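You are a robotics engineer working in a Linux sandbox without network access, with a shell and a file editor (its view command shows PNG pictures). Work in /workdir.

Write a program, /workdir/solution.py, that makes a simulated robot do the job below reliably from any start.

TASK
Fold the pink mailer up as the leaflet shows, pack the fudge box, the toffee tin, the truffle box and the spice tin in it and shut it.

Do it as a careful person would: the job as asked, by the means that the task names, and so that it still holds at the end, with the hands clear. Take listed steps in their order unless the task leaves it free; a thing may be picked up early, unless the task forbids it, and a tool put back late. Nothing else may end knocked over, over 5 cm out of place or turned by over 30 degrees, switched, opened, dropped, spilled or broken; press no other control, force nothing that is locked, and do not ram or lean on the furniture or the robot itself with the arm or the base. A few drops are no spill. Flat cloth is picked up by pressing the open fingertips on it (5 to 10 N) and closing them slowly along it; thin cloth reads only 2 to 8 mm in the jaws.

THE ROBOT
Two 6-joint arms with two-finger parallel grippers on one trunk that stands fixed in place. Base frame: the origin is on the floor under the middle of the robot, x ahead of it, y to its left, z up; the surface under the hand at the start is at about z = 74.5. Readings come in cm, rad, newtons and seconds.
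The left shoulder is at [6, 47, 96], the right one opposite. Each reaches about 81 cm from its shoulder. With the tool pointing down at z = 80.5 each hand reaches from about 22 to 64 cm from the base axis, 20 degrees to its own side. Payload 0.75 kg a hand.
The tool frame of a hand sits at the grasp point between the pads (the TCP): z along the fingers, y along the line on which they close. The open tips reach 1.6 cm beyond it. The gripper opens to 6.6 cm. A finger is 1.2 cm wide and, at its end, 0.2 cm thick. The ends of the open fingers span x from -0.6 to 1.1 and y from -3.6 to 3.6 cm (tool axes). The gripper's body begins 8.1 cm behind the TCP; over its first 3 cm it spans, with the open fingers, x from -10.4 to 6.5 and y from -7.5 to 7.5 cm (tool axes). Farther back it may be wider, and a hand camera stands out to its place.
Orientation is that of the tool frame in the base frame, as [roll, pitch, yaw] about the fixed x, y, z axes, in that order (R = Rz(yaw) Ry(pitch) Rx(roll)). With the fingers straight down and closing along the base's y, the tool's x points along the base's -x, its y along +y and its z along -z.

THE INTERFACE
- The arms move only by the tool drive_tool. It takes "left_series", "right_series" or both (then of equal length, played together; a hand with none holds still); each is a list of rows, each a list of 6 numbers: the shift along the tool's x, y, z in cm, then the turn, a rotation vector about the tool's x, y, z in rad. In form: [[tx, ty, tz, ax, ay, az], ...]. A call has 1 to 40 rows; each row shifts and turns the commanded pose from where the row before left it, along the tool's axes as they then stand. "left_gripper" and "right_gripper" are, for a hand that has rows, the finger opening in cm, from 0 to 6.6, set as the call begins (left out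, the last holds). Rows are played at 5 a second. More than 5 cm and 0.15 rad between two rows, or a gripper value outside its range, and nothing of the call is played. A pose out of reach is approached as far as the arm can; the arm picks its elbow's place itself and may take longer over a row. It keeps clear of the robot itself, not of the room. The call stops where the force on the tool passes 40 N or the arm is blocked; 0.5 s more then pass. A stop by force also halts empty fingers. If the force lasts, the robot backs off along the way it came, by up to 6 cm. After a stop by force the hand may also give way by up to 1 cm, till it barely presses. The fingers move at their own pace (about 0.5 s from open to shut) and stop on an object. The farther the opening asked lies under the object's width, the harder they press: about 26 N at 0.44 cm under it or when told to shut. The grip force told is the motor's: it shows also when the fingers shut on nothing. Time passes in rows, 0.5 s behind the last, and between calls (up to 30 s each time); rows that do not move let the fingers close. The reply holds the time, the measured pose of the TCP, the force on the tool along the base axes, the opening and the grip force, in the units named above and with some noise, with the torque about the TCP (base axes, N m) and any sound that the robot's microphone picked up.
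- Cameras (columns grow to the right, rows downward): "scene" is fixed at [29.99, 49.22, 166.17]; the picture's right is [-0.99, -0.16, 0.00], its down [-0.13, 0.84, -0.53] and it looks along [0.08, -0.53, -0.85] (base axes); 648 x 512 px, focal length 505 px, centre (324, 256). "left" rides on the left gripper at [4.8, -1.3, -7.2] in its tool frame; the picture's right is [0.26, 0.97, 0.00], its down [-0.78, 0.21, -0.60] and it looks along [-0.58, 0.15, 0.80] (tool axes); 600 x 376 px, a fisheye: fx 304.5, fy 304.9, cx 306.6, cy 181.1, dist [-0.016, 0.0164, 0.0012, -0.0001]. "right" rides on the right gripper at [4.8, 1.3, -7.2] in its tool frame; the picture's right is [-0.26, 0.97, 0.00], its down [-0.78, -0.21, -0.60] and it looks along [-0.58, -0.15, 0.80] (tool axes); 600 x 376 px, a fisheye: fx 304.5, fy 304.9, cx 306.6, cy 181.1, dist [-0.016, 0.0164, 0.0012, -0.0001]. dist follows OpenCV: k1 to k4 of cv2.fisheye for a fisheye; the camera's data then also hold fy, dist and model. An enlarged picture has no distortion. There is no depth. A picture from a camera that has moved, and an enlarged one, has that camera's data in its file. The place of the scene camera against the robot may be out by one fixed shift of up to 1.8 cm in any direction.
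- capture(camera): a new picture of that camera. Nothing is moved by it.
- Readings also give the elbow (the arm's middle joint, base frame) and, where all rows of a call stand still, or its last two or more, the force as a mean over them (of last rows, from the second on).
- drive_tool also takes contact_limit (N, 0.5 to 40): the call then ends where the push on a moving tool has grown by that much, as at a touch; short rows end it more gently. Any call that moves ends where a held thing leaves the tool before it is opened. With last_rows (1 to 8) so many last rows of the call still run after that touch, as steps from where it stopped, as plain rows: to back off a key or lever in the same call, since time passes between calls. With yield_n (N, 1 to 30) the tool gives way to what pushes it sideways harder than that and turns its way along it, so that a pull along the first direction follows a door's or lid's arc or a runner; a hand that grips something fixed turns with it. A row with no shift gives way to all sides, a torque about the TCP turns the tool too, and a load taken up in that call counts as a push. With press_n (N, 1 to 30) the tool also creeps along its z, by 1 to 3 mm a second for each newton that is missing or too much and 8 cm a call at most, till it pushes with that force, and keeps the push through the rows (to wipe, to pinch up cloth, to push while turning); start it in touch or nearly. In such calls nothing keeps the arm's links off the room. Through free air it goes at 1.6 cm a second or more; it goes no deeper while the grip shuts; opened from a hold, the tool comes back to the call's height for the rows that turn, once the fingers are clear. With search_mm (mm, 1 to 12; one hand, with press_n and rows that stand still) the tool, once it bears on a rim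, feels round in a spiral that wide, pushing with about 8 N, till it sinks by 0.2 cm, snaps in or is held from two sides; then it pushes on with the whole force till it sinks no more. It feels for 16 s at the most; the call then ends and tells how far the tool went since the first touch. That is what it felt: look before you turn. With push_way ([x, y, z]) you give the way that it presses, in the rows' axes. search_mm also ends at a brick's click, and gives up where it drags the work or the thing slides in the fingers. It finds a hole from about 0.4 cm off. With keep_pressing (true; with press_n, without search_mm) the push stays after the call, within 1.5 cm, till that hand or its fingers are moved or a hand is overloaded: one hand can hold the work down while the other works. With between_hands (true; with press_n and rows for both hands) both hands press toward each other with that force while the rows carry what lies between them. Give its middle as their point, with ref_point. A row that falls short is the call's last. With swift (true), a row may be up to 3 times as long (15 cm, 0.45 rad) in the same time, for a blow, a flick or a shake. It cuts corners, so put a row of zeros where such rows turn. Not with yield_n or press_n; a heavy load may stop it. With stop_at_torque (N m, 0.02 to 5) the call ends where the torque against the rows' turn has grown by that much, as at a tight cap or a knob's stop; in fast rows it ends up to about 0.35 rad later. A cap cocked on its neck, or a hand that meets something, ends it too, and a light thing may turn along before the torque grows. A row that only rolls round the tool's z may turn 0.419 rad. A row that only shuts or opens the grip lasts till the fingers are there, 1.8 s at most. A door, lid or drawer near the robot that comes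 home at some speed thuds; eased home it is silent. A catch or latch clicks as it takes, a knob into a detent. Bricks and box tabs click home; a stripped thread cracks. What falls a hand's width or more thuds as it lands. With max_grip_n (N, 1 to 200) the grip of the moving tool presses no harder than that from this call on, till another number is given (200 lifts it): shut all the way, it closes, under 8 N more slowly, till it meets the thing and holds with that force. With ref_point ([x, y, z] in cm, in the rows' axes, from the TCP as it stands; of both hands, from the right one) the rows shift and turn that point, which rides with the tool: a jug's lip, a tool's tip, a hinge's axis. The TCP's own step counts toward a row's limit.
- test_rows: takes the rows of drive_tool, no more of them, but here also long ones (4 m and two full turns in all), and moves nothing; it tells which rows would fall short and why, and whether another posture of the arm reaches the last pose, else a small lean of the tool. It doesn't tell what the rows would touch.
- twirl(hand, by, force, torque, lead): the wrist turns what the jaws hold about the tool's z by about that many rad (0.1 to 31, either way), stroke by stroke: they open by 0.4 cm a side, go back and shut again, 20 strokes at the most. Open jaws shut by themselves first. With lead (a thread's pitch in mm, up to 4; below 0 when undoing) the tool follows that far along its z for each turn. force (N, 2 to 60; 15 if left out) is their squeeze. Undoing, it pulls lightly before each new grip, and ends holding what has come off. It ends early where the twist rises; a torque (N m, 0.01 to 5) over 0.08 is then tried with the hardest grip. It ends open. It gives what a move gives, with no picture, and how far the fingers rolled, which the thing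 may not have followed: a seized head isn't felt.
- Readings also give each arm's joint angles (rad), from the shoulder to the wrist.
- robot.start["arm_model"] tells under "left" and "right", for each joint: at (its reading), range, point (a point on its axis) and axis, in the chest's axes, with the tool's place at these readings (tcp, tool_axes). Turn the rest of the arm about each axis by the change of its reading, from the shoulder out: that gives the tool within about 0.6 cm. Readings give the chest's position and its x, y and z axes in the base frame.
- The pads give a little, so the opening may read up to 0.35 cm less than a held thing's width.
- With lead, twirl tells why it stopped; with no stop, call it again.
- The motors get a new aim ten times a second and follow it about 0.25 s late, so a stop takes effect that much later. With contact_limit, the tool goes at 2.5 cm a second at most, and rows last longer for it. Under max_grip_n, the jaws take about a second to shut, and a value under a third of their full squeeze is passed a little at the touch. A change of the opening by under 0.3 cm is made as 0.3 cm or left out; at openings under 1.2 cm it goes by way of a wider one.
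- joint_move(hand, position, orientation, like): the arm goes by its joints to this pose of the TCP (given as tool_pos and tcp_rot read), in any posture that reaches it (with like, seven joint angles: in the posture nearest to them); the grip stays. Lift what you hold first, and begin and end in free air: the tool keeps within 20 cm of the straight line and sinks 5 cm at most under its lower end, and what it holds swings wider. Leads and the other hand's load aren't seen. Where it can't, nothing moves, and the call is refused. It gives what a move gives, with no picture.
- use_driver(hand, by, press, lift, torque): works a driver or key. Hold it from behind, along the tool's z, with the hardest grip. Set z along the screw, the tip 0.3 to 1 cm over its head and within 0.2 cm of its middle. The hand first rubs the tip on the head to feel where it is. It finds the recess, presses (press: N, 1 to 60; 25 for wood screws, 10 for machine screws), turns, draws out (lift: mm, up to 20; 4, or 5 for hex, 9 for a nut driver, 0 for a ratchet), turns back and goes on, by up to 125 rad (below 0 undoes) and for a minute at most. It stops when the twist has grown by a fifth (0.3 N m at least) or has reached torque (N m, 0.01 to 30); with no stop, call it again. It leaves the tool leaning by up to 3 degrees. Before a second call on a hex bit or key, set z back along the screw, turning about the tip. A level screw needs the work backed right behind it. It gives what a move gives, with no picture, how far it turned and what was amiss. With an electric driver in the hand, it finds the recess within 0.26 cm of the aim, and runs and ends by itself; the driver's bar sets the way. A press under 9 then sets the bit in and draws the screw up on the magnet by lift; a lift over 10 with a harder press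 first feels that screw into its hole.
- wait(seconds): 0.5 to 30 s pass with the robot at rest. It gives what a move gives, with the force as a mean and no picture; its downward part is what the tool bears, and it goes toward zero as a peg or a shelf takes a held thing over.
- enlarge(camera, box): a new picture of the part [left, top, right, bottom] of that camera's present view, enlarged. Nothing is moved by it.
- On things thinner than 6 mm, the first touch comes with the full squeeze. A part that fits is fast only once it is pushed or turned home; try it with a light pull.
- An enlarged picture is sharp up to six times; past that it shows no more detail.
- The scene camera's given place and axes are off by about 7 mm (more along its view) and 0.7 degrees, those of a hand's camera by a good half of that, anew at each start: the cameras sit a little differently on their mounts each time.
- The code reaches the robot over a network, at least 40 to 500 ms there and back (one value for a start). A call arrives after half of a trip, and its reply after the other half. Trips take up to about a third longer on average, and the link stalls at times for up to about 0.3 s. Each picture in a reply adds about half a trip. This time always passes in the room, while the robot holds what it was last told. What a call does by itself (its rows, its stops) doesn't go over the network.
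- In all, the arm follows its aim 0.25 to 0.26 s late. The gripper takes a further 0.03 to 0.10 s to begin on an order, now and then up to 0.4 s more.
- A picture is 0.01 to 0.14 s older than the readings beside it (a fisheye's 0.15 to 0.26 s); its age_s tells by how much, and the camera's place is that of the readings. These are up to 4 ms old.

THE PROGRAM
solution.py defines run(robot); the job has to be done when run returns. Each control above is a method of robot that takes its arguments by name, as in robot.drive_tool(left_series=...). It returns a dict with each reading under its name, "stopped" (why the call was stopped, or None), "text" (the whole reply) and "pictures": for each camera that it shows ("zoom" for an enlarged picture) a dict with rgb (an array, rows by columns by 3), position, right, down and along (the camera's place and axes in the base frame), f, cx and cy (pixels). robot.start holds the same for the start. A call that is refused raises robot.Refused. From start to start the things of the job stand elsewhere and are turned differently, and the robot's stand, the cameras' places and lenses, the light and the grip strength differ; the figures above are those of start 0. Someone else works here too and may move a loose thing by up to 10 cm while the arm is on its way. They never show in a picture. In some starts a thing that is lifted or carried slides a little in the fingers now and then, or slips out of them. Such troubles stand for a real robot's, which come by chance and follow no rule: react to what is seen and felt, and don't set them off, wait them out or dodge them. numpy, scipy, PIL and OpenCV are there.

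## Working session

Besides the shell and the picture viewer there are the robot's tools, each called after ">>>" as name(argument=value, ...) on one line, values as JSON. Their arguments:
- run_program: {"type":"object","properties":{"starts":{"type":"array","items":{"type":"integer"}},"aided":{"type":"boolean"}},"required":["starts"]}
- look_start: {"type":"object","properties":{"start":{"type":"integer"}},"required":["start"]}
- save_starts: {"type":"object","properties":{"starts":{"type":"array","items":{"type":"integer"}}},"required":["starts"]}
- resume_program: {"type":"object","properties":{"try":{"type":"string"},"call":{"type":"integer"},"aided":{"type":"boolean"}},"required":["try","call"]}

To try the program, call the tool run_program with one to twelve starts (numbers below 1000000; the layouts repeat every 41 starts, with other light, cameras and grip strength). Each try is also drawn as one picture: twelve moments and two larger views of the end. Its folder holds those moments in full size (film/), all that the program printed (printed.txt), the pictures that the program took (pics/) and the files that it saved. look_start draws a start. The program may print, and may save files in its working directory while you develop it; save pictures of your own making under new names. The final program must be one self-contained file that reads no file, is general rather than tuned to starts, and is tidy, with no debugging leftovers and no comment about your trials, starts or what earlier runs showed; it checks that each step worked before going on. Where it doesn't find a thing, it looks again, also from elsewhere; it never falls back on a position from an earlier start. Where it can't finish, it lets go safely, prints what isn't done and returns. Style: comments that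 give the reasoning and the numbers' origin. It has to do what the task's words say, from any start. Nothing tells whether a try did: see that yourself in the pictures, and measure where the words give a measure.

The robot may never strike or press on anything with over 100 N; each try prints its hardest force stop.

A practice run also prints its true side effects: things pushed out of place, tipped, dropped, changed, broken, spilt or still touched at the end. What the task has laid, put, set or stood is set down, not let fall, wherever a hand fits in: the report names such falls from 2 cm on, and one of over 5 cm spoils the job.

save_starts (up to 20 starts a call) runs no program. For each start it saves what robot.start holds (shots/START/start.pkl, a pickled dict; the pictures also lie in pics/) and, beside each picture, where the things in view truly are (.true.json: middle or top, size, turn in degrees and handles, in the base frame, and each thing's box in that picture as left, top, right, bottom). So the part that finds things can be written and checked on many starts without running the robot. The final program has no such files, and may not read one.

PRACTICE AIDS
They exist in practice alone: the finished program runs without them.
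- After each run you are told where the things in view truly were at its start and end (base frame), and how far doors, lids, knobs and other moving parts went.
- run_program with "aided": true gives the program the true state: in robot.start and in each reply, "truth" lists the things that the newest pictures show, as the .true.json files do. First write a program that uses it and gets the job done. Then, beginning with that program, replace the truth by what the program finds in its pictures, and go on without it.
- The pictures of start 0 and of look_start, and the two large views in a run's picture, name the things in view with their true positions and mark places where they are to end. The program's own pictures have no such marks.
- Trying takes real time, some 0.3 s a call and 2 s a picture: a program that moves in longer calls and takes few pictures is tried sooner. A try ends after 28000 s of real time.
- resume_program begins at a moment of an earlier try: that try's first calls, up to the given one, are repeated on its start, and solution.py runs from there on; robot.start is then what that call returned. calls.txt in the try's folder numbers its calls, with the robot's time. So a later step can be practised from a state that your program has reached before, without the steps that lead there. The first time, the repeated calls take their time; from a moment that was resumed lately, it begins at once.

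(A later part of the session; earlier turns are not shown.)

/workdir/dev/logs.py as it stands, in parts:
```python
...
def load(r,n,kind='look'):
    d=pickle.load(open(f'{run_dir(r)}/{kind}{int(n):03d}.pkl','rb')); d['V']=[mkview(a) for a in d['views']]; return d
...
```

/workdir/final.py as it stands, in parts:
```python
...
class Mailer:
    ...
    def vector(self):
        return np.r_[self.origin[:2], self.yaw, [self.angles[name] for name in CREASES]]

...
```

View /workdir/pics/a.png

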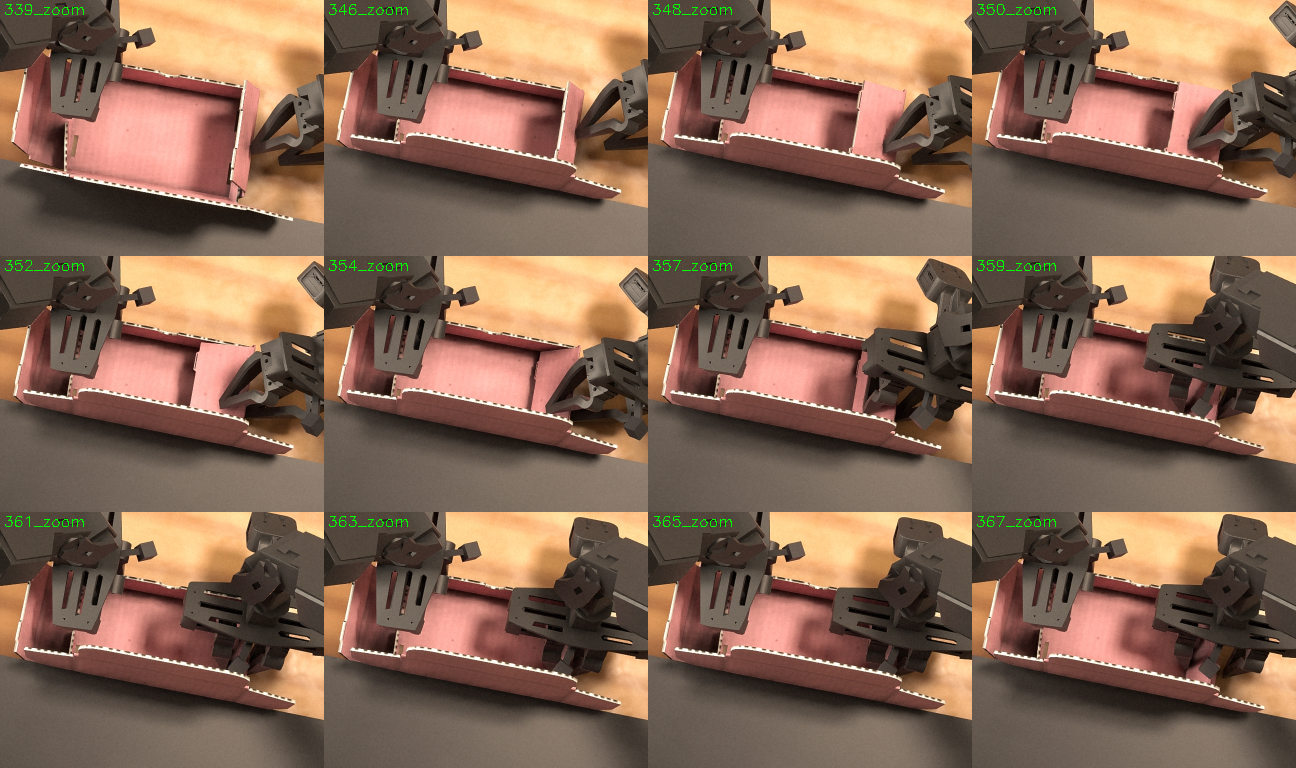

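```bash
cd /workdir
cat src/4_motion.py
```

```text
# ------------------------------------------------------------------------------------ moving

# Friction and weight leave each joint off its aim (rad): by the first row after a move upward
# in its angle, by the second after a move downward. Measured in free air and refined on the way.
JOINT_LAG = np.array([[-3.5, -8, -13, -4.5, -2, -4], [3.5, 30, 4, 4.5, 8, 4]]) * 1e-3


class Arm:
    """An arm's readings, its calibration and its last orders, the joints kept as the motors count them."""

    def __init__(self, name, side, start):
        self.name, self.side, self.errors, self.lag = name, side, np.zeros(12), JOINT_LAG.copy()
        self.grip, self.load_radius, self.adrift = OPEN, 0.0, False
        self.read(start)
        self.commanded = self.wanted = self.measured
        camera, (position, axes) = start['pictures'][name], pose_of(side, self.measured)
        self.lens = {'size': camera['rgb'].shape[:2], **{key: camera[key] for key in ('f', 'fy', 'cx', 'cy', 'dist')}}
        self.mount = axes.T @ (camera['position'] - position), axes.T @ np.c_[camera['right'], camera['down'], camera['along']]

    def read(self, reply):
        axes = Rotation.from_euler('xyz', reply[self.name + '_tcp_rot']).as_matrix()
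        self.measured = joints_for(self.side, np.array(reply[self.name + '_tool_pos']), axes)
        self.flipped = reply[self.name + '_joint angles'][5] < 0
        self.opening, self.force = reply[self.name + '_opening'], np.linalg.norm(reply[self.name + '_wrist_force'])

    @property
    def q(self):
        return self.measured + self.errors[:6]

    @property
    def goal(self):
        return self.wanted + self.errors[:6]

    def pose(self):
        return pose_of(self.side, self.q)

    def balls(self, q, opening):
        centres, radii = arm_balls(self.side, q, opening)
        if self.load_radius:
            return np.concatenate([centres, pose_of(self.side, q)[0][:, None]], 1), np.r_[radii, self.load_radius]
        return centres, radii

    def line(self, poses, step):
        """Joint angles for straight moves from the present goal through these poses."""
        poses = [pose_of(self.side, self.goal), *poses]
        parts = [between(a, b, pieces(a, b, step, 0.11)) for a, b in zip(poses, poses[1:])]
        return joints_for(self.side, *(np.concatenate(part) for part in zip(*parts)))

    def orders(self, path, count, raw):
        """Wanted and commanded joints for count rows: the command runs ahead by the expected lag."""
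        wanted = np.r_[path, np.repeat(path[-1:], count - len(path), 0)] - self.errors[:6]
        steps = np.diff(np.r_[[self.wanted], wanted], axis=0)
        if joint_margin(path).min() < -0.1 or np.abs(steps).max() > 2:
            raise Setback(f'out of the {self.name} arm\'s reach')
        leads = [self.commanded - self.wanted]
        for step in steps:
            leads.append(np.clip(leads[-1] + 12 * step, -self.lag[1], -self.lag[0]))
        return wanted, wanted if raw else wanted + leads[1:]

    def learn_lag(self, path):
        """After a move through free air: the lag of each joint in the direction in which it last went."""
        run = np.zeros(6)
        for step in np.diff(path, axis=0):
            run = np.where(run * step >= 0, run + step, step)
        surprise = np.clip(self.measured - self.commanded - self.lag, -0.01, 0.01)
        self.lag = np.clip(self.lag + 0.5 * surprise * [run > 0.02, run < -0.02], JOINT_LAG - 0.02, JOINT_LAG + 0.02)
        self.lag[1] = self.lag.max(0)
        self.wanted = self.measured


class Stroke:
    """Way points of a hand in the mailer's frame: the point that the tool point tips goes to, the
    tool's axes, the opening on the way there and the force with which it is to push."""

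    def __init__(self, points, axes, tips=tip(), grips=0.0, loads=0.0, cost=0.0):
        self.points, self.cost, count = np.array(points, float), cost, len(points)
        self.axes, self.grips = np.broadcast_to(axes, (count, 3, 3)), np.broadcast_to(grips, count)
        self.tips, self.loads = np.broadcast_to(tips, (count, 3)), np.broadcast_to(loads, (count, 3))

    def __getitem__(self, part):
        return Stroke(self.points[part], self.axes[part], self.tips[part], self.grips[part], self.loads[part], self.cost)

    def pose(self, mailer, i):
        return mailer.tool_pose(self.points[i], self.axes[i], self.tips[i])


Plan = namedtuple('Plan', 'cost arm stroke holder')
HOLDER_LEANS = [(0, 90)] + list(itertools.product((13, 25, 33, 40), range(10, 200, 30)))


def pressers(side, spots):
    """The ways in which the other hand can hold the card down for the hand of this side; the spots (u, v)
    are given for the left hand, the best first."""
    return [Stroke([(u, side * v, CARD)], lean(-side, tilt, bearing, roll), cost=0.06 * rank + 0.002 * tilt)
            for rank, (u, v) in enumerate(spots) for tilt, bearing in HOLDER_LEANS for roll in (0, -45, 45, -90, 90)]


def crowding(gap):
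    """Cost of passing something with this gap."""
    return np.exp(-np.maximum(gap, -20) / 1.2)


def joint_line(side, corners):
    """Rows along straight lines in joint space, each as long as one row of the drive may be."""
    rows = []
    for start, end in zip(corners, corners[1:]):
        share = np.linspace(0, 1, 41)
        position, axes = pose_of(side, start + share[:, None] * (end - start))
        turns = np.linalg.norm(rotvec(np.swapaxes(axes[:-1], 1, 2) @ axes[1:]), axis=1)
        lengths = np.maximum(np.linalg.norm(np.diff(position, axis=0), axis=1) / 4.2, turns / 0.135)
        spent = np.r_[0, np.cumsum(np.maximum(lengths, np.abs(end - start).max() / 8))]
        rows.append(start + np.interp(np.linspace(0, spent[-1], int(spent[-1]) + 2)[1:], spent, share)[:, None] * (end - start))
    return np.concatenate(rows)


class Hands:
    """Moves both arms about the mailer and the things round it."""

    def __init__(self, robot):
        self.robot, self.random = robot, np.random.default_rng(0)
        self.left, self.right = self.arms = [Arm(name, side, robot.start) for name, side in (('left', 1), ('right', -1))]
        self.mailer, self.room = Mailer(30, 0, 0), Room()
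        self.attempt, self.caution = 0, 0.0       # of the present move; room added at the slab after falling short

    def other(self, arm):
        return self.right if arm is self.left else self.left

    def play(self, paths, grips=None, hold=1, raw=False, resumes=3, **options):
        """Drives the arms along their rows of joint angles and waits for hold rows more."""
        count = max(len(path) for path in paths.values()) + hold
        orders = {arm: arm.orders(np.asarray(path), count, raw) for arm, path in paths.items()}
        poses = {arm: list(zip(*pose_of(arm.side, np.r_[[arm.commanded], orders[arm][1]]))) for arm in paths}
        rows, sources = {arm: [] for arm in paths}, []
        for i in range(count):
            split = max(pieces(*poses[arm][i:i + 2], 4.9, 0.148) for arm in paths)
            sources += [i] * split
            for arm in paths:
                chain_of_poses = [poses[arm][i], *zip(*between(*poses[arm][i:i + 2], split))]
                rows[arm] += [np.r_[a[1].T @ (b[0] - a[0]), rotvec(a[1].T @ b[1])].tolist()
                              for a, b in zip(chain_of_poses, chain_of_poses[1:])]
        for arm, grip in (grips or {}).items():
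            arm.grip = options[arm.name + '_gripper'] = float(np.clip(grip, 0, OPEN))
        for first in range(0, len(sources), 40):
            reply = self.robot.drive_tool(**{arm.name + '_series': rows[arm][first:first + 40] for arm in paths}, **options)
            for arm in self.arms:
                arm.read(reply)
            if reply['stopped'] or 'out of reach' in reply['text']:
                for arm in self.arms:       # a stop takes the push off both arms
                    arm.commanded = arm.wanted = arm.measured
                    arm.adrift |= not reply['stopped']
                if not reply['stopped']:
                    self.caution += 0.8
                    raise Setback('an arm fell short')
                row = re.search(r'row (\d+)', reply['stopped'])
                # Springy card that slides off a finger is reported like a lost load.
                if 'left the tool' not in reply['stopped'] or any(arm.load_radius for arm in paths) or not resumes:
                    raise Setback(reply['stopped'])
                done = sources[min(first + int(row.group(1)) - 1, len(sources) - 1) if row else first]
                rest = {arm: path[min(done, len(path) - 1):] for arm, path in paths.items()}
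                return self.play(rest, None, hold, raw, resumes - 1, **options)
        for arm, (wanted, commanded) in orders.items():
            arm.wanted, arm.commanded = arm.measured if raw else wanted[-1], commanded[-1]

    def set_grip(self, arms, opening, hold=2, **options):
        self.play({arm: arm.goal[None] for arm in arms}, dict.fromkeys(arms, opening), hold, **options)

    def push(self, arms, force, hold=1):
        """The fingertips press with this force from where they are."""
        self.play({arm: loaded(arm.side, arm.q[None], force, tip()) for arm in arms}, hold=hold)

    def let_go(self, arms, opening, back=7.0):
        """Takes the push off, opens the fingers and draws them back along themselves."""
        self.play({arm: arm.q[None] for arm in arms}, dict.fromkeys(arms, opening))
        self.withdraw(arms, back=back)

    def withdraw(self, arms, back=0.0, up=0.0):
        paths = {}
        for arm in arms:
            position, axes = arm.pose()
            path = arm.line([(position, axes), (position - back * axes[:, 2] + up * Z, axes)], 1.7)
            paths[arm] = path[:1 + int(np.cumprod(joint_margin(path[1:]) > -0.08).sum())]
        self.play(paths, hold=0)

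    def anchor(self, arm):
        """Rows are steps from the robot's own aim, which shifts where it could not follow: sets it anew,
        with the wrist bent the usual way. The left arm counts its joints as the mirror image of the right."""
        position, axes = pose_of(arm.side, arm.commanded)
        like = np.insert(arm.commanded * (-arm.side, 1, 1, -arm.side, 1, -arm.side), 2, 0)
        try:
            arm.read(self.robot.joint_move(hand=arm.name, position=position.tolist(), like=like.tolist(),
                                           orientation=Rotation.from_matrix(axes).as_euler('xyz').tolist()))
        except self.robot.Refused:
            return
        arm.wanted, arm.adrift = arm.measured, False

    # Travel through free air.

    def fixed_gap(self, arm, q, centres, sink=0.0):
        """Distance of the balls' centres from the room and from the slab, which the robot shuns by
        another centimetre, going by its own readings."""
        (position, axes), (read_position, read_axes) = pose_of(arm.side, q), pose_of(arm.side, q - arm.errors[:6])
        as_read = read_position[:, None] + (centres - position[:, None]) @ axes @ np.swapaxes(read_axes, 1, 2)
        slab = np.hypot(np.maximum(as_read[..., 0] - SLAB_FACE - 1.2, 0), np.maximum(as_read[..., 2] - SLAB_TOP - 0.1 - sink, 0))
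        return np.minimum(slab - self.caution, self.room.gap(centres))

    def gaps(self, arm, q, opening, other_q):
        """Room left round the arm at each row, with the other arm at other_q."""
        centres, radii = arm.balls(q, opening)
        gap = np.minimum(np.minimum(self.mailer.gap(centres), centres[..., 2] - TABLE), self.fixed_gap(arm, q, centres))
        others, other_radii = self.other(arm).balls(other_q[None], OPEN)
        return np.minimum((gap - radii).min(1), ball_gap(centres, radii, others[0], other_radii) - 1)

    def route(self, arm, goal, opening, other_q):
        """Rows to the goal that keep 2.5 cm of room, or near their ends as much as there is; or None."""
        ends = np.array([arm.q, goal])
        end_gaps, (positions, axes) = self.gaps(arm, ends, opening, other_q) - 0.3, pose_of(arm.side, ends)

        def is_clear(rows):
            rows = np.r_[rows, (rows + np.r_[ends[:1], rows[:-1]]) / 2]
            away = np.linalg.norm(pose_of(arm.side, rows)[0][:, None] - positions, axis=2)
            return (self.gaps(arm, rows, opening, other_q) >= np.minimum(2.5, (end_gaps + 0.15 * away).min(1))).all()

        detours = [joint_line(arm.side, ends)]
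        if is_clear(detours[0]):
            return detours[0]
        for i in range(240):        # by way of points drawn back from the ends, ever farther afield
            back, up = self.random.uniform(0, (8, 8 + i / 12), (2, 2)).T[..., None]
            aside = self.random.normal(size=(2, 3)) * (i / 50, i / 50, 0)
            stops = joints_for(arm.side, positions - back * axes[..., 2] + up * Z + aside, axes)
            stops = (stops[:1], stops[1:], stops)[i % 3]
            if joint_margin(stops).min() > 0:
                detours.append(joint_line(arm.side, [ends[0], *stops, goal]))
        return next((rows for rows in sorted(detours[1:], key=len) if is_clear(rows)), None)

    def stay_apart(self, paths):
        count = max(len(path) for path in paths.values())
        left, right = (arm.balls(paths[arm][np.minimum(np.arange(count), len(paths[arm]) - 1)], OPEN) for arm in self.arms)
        gaps = [ball_gap(left[0][i:i + 1], left[1], right[0][i], right[1])[0] for i in range(count)]
        return min(gaps) > min(4, gaps[0] - 0.3, gaps[-1] - 0.3)

    def travel(self, poses, grips=None, may_park=True):
        """Takes the hands to these poses, together where their ways do not meet."""
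        goals, grips = {arm: joints_for(arm.side, *pose) for arm, pose in poses.items()}, grips or {}
        if min(joint_margin(goal) for goal in goals.values()) < -0.05:
            raise Setback('a pose is out of reach')
        for order in itertools.permutations(goals):
            places, paths = {arm: arm.q for arm in self.arms}, {}
            for arm in order:
                others, other_radii = self.other(arm).balls(places[self.other(arm)][None], 0)
                if ball_gap(*arm.balls(goals[arm][None], 0), others[0], other_radii)[0] > (-1 if arm is order[-1] else 2):
                    paths[arm] = self.route(arm, goals[arm], max(arm.grip, grips.get(arm, 0)), places[self.other(arm)])
                if paths.get(arm) is None:
                    break
                places[arm] = goals[arm]
            else:
                for part in [paths] if len(paths) == 2 and self.stay_apart(paths) else [{arm: paths[arm]} for arm in order]:
                    starts = {arm: arm.q for arm in part}
                    self.play(part, {arm: grips[arm] for arm in part if arm in grips})
                    for arm in part:
                        arm.learn_lag(np.r_[[starts[arm]], part[arm]])
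                return
        if len(goals) < 2 or not may_park:
            raise Setback('no free way')
        self.travel({arm: self.parking(arm) for arm in goals}, may_park=False)
        self.travel(poses, grips, may_park=False)

    @staticmethod
    def parking(arm):
        return np.array([32, 31 * arm.side, 100.0]), DOWN

    # Strokes on the card.

    def rate(self, arm, strokes, shapes, bare, sink):
        """Cost of each stroke by the room that it leaves, with the balls that it sweeps.

        shapes gives the creases' angles at each way point; the hand may touch the card within bare of
        its tool point; it may come sink nearer to the slab's top, as a pressing hand stands higher than told.
        """
        points, axes, tips = (np.array([getattr(stroke, part) for stroke in strokes]) for part in ('points', 'axes', 'tips'))
        q = joints_for(arm.side, *self.mailer.tool_pose(points, axes, tips))
        margin = np.where(np.abs(np.diff(q, axis=1)).max((1, 2), initial=0) < 1.5, joint_margin(q).min(1), -1)
        card, fixed, swept = [], [], []
        for i, grip in enumerate(strokes[0].grips):
            centres, radii = arm_balls(arm.side, q[:, i], grip)
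            own = np.r_[hand_balls(arm.side, grip)[:, :3], np.full((6, 3), 99)]
            touching = 9.0 * (np.linalg.norm(own - tips[:, i, None], axis=2) < bare)
            for shape in shapes if len(points[0]) == 1 else shapes[i:i + 1]:
                card.append(self.mailer.folded(shape).gap(centres) + touching - radii)
            table = centres[..., 2] - TABLE + 9.0 * (np.abs(own[:, 2]) < 6)
            fixed.append(np.minimum(table, self.fixed_gap(arm, q[:, i], centres, sink)) - radii)
            swept.append(centres)
        room = np.c_[np.min(card, (0, 2)) + 0.8, np.min(fixed, (0, 2)) + 0.3, 12 * margin]
        cost = crowding(room).sum(1) + 20 * (margin < 0) + [stroke.cost for stroke in strokes]
        return cost, np.concatenate(swept, 1), np.tile(radii, len(swept))

    def plan(self, arm, strokes, shapes, holders=(), bare=4.0, sink=0.0, beside=None):
        """The stroke that leaves most room, with that one of the other hand's holders (strokes of one way
        point) that suits it best; without holders, beside is that arm's posture if it is near."""
        costs, swept, radii = self.rate(arm, strokes, shapes, bare, sink)
        other = self.other(arm)
        if holders:
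            holder_costs, holder_balls, holder_radii = self.rate(other, holders, shapes, 2.2, 2.0)
        else:
            beside = joints_for(other.side, *self.parking(other)) if beside is None else beside
            holders, holder_costs, (holder_balls, holder_radii) = [None], np.zeros(1), arm_balls(other.side, beside[None], 0)
        kept, plans = np.argsort(holder_costs)[:200], []
        for i in np.argsort(costs)[:8]:
            totals = costs[i] + holder_costs[kept] + crowding(ball_gap(holder_balls[kept], holder_radii, swept[i], radii) - 0.7)
            plans.append(Plan(totals.min(), arm, strokes[i], holders[kept[totals.argmin()]]))
        return min(plans, key=lambda plan: plan.cost)

    def approach(self, strokes, park=False):
        """Travels to the strokes' first way points; with park, a hand that has none gets out of the way."""
        poses = {arm: stroke.pose(self.mailer, 0) for arm, stroke in strokes.items()}
        parked = {arm: self.parking(arm) for arm in self.arms if park}
        self.travel({**parked, **poses}, {arm: stroke.grips[0] for arm, stroke in strokes.items()})

    def follow(self, strokes, step=1.2, hold=1, **options):
        """Goes on from the strokes' first way points to their last, in one call for each opening."""
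        paths, count = {arm: [] for arm in strokes}, len(next(iter(strokes.values())).points)
        for i in range(1, count):
            ends = {arm: (stroke.pose(self.mailer, i - 1), stroke.pose(self.mailer, i)) for arm, stroke in strokes.items()}
            rows = max(pieces(*pair, step, 0.11) for pair in ends.values())
            for arm, stroke in strokes.items():
                loads = np.linspace(stroke.loads[i - 1], stroke.loads[i], rows + 1)[1:] @ self.mailer.axes.T
                paths[arm] += list(loaded(arm.side, joints_for(arm.side, *between(*ends[arm], rows)), loads, stroke.tips[i]))
            if i == count - 1 or any(stroke.grips[i + 1] != stroke.grips[i] for stroke in strokes.values()):
                self.play({arm: np.array(path) for arm, path in paths.items()},
                          {arm: stroke.grips[i] for arm, stroke in strokes.items()}, hold, **options)
                paths = {arm: [] for arm in strokes}

    @staticmethod
    def descent(spot, force):
        """The stroke that sets the shut fingertips on a spot from above and presses."""
        return Stroke(spot.points + np.outer((2.5, 0, 0, 0), Z), spot.axes, loads=np.outer((0, 0, 0.5, 1), -force * Z))

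    def begin(self, plan):
        """Brings the working hand to its start and has the other press the card to the table.

        Up to 18 N hold against the few newtons that a crease takes; the reading, which has the
        joints' friction in it, has to stay clear of the force stop at 40 N.
        """
        if plan.cost > 20:
            raise Setback('no room for the move')
        if plan.holder is None:
            return self.approach({plan.arm: plan.stroke}, park=True)
        holder, descent = self.other(plan.arm), self.descent(plan.holder, 10)
        self.approach({holder: descent, plan.arm: plan.stroke})
        self.follow({holder: descent}, 0.8)
        self.push([holder], -np.clip(10 + 0.7 * (28 - holder.force), 8, 18) * Z, hold=0)
```

```bash
cd /workdir && sed -n '/^def panel_frames/,$p' src/1_geometry.py && sed -n '/^class Room/,$p' src/3_items.py && sed -n '/^class Item/,/^class Overview/p' src/3_items.py
```

```text
def panel_frames(angles):
    """Axes and origins that take each panel from the flat blank to its place in the mailer's frame."""
    turns = matrix_of(CREASE_AXIS * np.radians([angles.get(name, 0.0) for name in NAMES])[:, None])
    shifts = CREASE_POINT - np.einsum('kij,kj->ki', turns, CREASE_POINT)
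    for i in range(1, len(NAMES)):
        shifts[i] = shifts[PARENT[i]] + turns[PARENT[i]] @ shifts[i]
        turns[i] = turns[PARENT[i]] @ turns[i]
    return turns, shifts


def card_point(panel, angles, point):
    """Where a point given on the flat blank comes to lie when the creases stand at these angles."""
    turns, shifts = panel_frames(angles)
    return turns[NAMES.index(panel)] @ np.array(point, float) + shifts[NAMES.index(panel)]


class Mailer:
    """Place, heading and crease angles of the mailer."""

    def __init__(self, x, y, yaw, angles=()):
        self.origin, self.yaw, self.axes = np.array([x, y, TABLE]), yaw, rot(Z, yaw)
        self.angles = {**dict.fromkeys(CREASES, 0.0), **dict(angles)}

    def vector(self):
        return np.r_[self.origin[:2], self.yaw, [self.angles[name] for name in CREASES]]

    @staticmethod
    def from_vector(vector):
        return Mailer(*vector[:3], zip(CREASES, vector[3:]))

    def folded(self, angles):
        return Mailer(*self.origin[:2], self.yaw, {**self.angles, **angles})

    def frames(self):
        turns, shifts = panel_frames(self.angles)
        return self.axes @ turns, self.origin + shifts @ self.axes.T

    def twists(self):
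        """The motion for a change of each number of the vector by one."""
        turns, shifts = self.frames()
        axes = np.einsum('kij,kj->ki', turns, CREASE_AXIS)[1:]
        points = (np.einsum('kij,kj->ki', turns, CREASE_POINT) + shifts)[1:]
        return np.r_[twists([X, Y]), np.radians(twists(np.r_[[Z], axes], np.r_[[self.origin], points]))]

    def to_base(self, points):
        return self.origin + np.asarray(points, float) @ self.axes.T

    def tool_pose(self, points, axes, tips):
        """Poses in the base frame that put the tool points tips at points of the mailer's frame."""
        return self.to_base(points - np.einsum('...ij,...j->...i', axes, tips)), self.axes @ axes

    def rim(self):
        """Points along the panels' outlines, on their undersides."""
        turns, shifts = self.frames()
        return np.einsum('nij,nj->ni', turns[EDGE_PANEL, :, :2], EDGE_POINT) + shifts[EDGE_PANEL]

    def gap(self, points):
        """Distance of points from the nearest panel, each taken as its bounding rectangle."""
        least = np.full(points.shape[:-1], 99.0)
        for name, turn, shift, (low, high) in zip(NAMES, *self.frames(), PANEL_BOX):
            local = (points - shift) @ turn
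            beside = np.maximum(np.maximum(low - local[..., :2], local[..., :2] - high), 0)
            if name.endswith('wing'):       # its rear corner is cut away
                beside[..., 0] = np.maximum(beside[..., 0], 0.7 * (np.abs(local[..., 1]) - local[..., 0] + 2.5))
            least = np.minimum(least, np.sqrt((beside ** 2).sum(-1) + (local[..., 2] - CARD / 2) ** 2) - CARD / 2)
        return least


class Room:
    """What stands on the table besides the mailer."""

    def __init__(self):
        self.items, self.boards, self.leaflet, self.in_hand = items_to_pack(), [], None, None

    def note_leaflet(self, blank):
        """It stands a few centimetres behind the flat blank and leans back."""
        flap = blank.rim()[EDGE_PANEL == NAMES.index('flap')]
        self.leaflet = np.array([flap[:, 0].max() + 4, flap[:, 1].mean(), TABLE])

    def note_boards(self):
        """Each board lies lengthwise under its two things."""
        for side in (1, -1):
            a, b = (item.top for item in self.items if item.side == side)
            self.boards.append(((a + b) / 2, rot(Z, np.degrees(np.arctan2(*(a - b)[1::-1])))))

    def beside_boards(self, points):
        return np.min([np.linalg.norm(np.maximum(np.abs((points - middle) @ axes[:, :2]) - BOARD_HALF, 0), axis=-1)
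                       for middle, axes in self.boards] + [np.full(points.shape[:-1], 99.0)], axis=0)

    def ground(self, point):
        return TABLE if self.boards and self.beside_boards(point) > 0 else BOARD_TOP

    def gap(self, points):
        gap = np.hypot(self.beside_boards(points), np.maximum(points[..., 2] - BOARD_TOP, 0))
        for item in self.items:
            if item.top is not None and not item.packed and item is not self.in_hand:
                beside = np.maximum(np.linalg.norm((points - item.top)[..., :2], axis=-1) - item.size[0] / 2 - 0.3, 0)
                gap = np.minimum(gap, np.hypot(beside, np.maximum(points[..., 2] - item.top[2], 0)))
        if self.leaflet is not None:
            before = (points - self.leaflet) @ rot(Y, 30) @ -X
            gap = np.minimum(gap, np.maximum(before, np.abs(points[..., 1] - self.leaflet[1]) - 24))
        return gap
class Item:
    """A box or tin: its size, its tint (log red/green and green/blue less the table's), the side on which it
    is laid out, its place (u, v) in the mailer and the leans about v and u that get a hand there."""

    def __init__(self, name, size, tint, side, berth, leans):
        self.name, self.size, self.tint, self.side, self.berth, self.leans = name, size, tint, side, berth, leans
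        self.is_round, self.top, self.yaw, self.packed = size[0] == size[1], None, 0.0, False

    def outline(self, yaw):
        """Points round the top, eight in each quarter, and the outward direction at each."""
        ways = np.radians(yaw + (np.arange(32) * 11.25 if self.is_round else np.repeat((0, 90, 180, 270), 8)))
        out = np.c_[np.cos(ways), np.sin(ways)]
        across, along = (np.repeat(np.tile(sizes, 2), 8)[:, None] / 2 for sizes in (self.size[:2], self.size[1::-1]))
        shifts = np.tile(np.linspace(-0.85, 0.85, 8), 4)[:, None] * (not self.is_round)
        return across * out + along * shifts * out[:, ::-1] * (-1, 1), out


def items_to_pack():
    """In the order of packing: a box at each end and the tins in a row between them."""
    return [Item('fudge box', (6.2, 4.0, 2.0), (-0.21, -0.25), 1, (0, 5.2), (22, 17)),
            Item('toffee tin', (4.6, 4.6, 2.0), (-0.04, 0.16), 1, (2.8, 0), (33, 0)),
            Item('truffle box', (6.6, 3.6, 2.1), (0.14, -0.5), -1, (0, -5.3), (22, 17)),
            Item('spice tin', (4.6, 4.6, 2.0), (0.26, -0.02), -1, (-2.1, 0), (10, 0))]


class Overview:
```

```bash
cd /workdir && cat > dev/itemtrack.py <<'E'
import sys,glob,pickle
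sys.path.insert(0,'/workdir/dev')
from wrap import *
last=None
for f in sorted(glob.glob(f'/workdir/runs/{sys.argv[1]}/look*.pkl')):
    d=pickle.load(open(f,'rb')); s=[(t['name'][:5],*np.round(t['centre'][:2])) for t in d['raw'] if t['name'].split()[-1] in('box','tin')]
    s=' '.join(f'{a}({b:.0f},{c:.0f})' for a,b,c in sorted(s))
    if s!=last: print(f[-7:-4],d['truth'].vector()[:3],s)
    last=s
E
tools/py dev/itemtrack.py 132_start7
```

```text
051 [ 27.9 -13.8   6. ] fudge(50,16) spice(43,-48) toffe(53,25) truff(35,-45)
139 [36.5  4.4  0. ] fudge(52,16) spice(43,-48) toffe(54,24) truff(35,-45)
211 [40.8  2.2  6. ] fudge(52,16) spice(43,-48) toffe(54,25) truff(35,-45)
223 [40.8  2.1  6. ] fudge(53,16) spice(43,-48) toffe(54,25) truff(35,-45)
240 [42.3  3.5  7. ] fudge(54,17) spice(43,-48) toffe(56,26) truff(35,-45)
257 [43.   3.5  6. ] fudge(54,18) spice(43,-48) toffe(56,26) truff(35,-45)
274 [43.9  3.4  5. ] fudge(55,18) spice(43,-48) toffe(56,27) truff(35,-45)
298 [  35.4   -1.1 -168. ] fudge(55,18) spice(43,-48) toffe(57,27) truff(35,-45)
```

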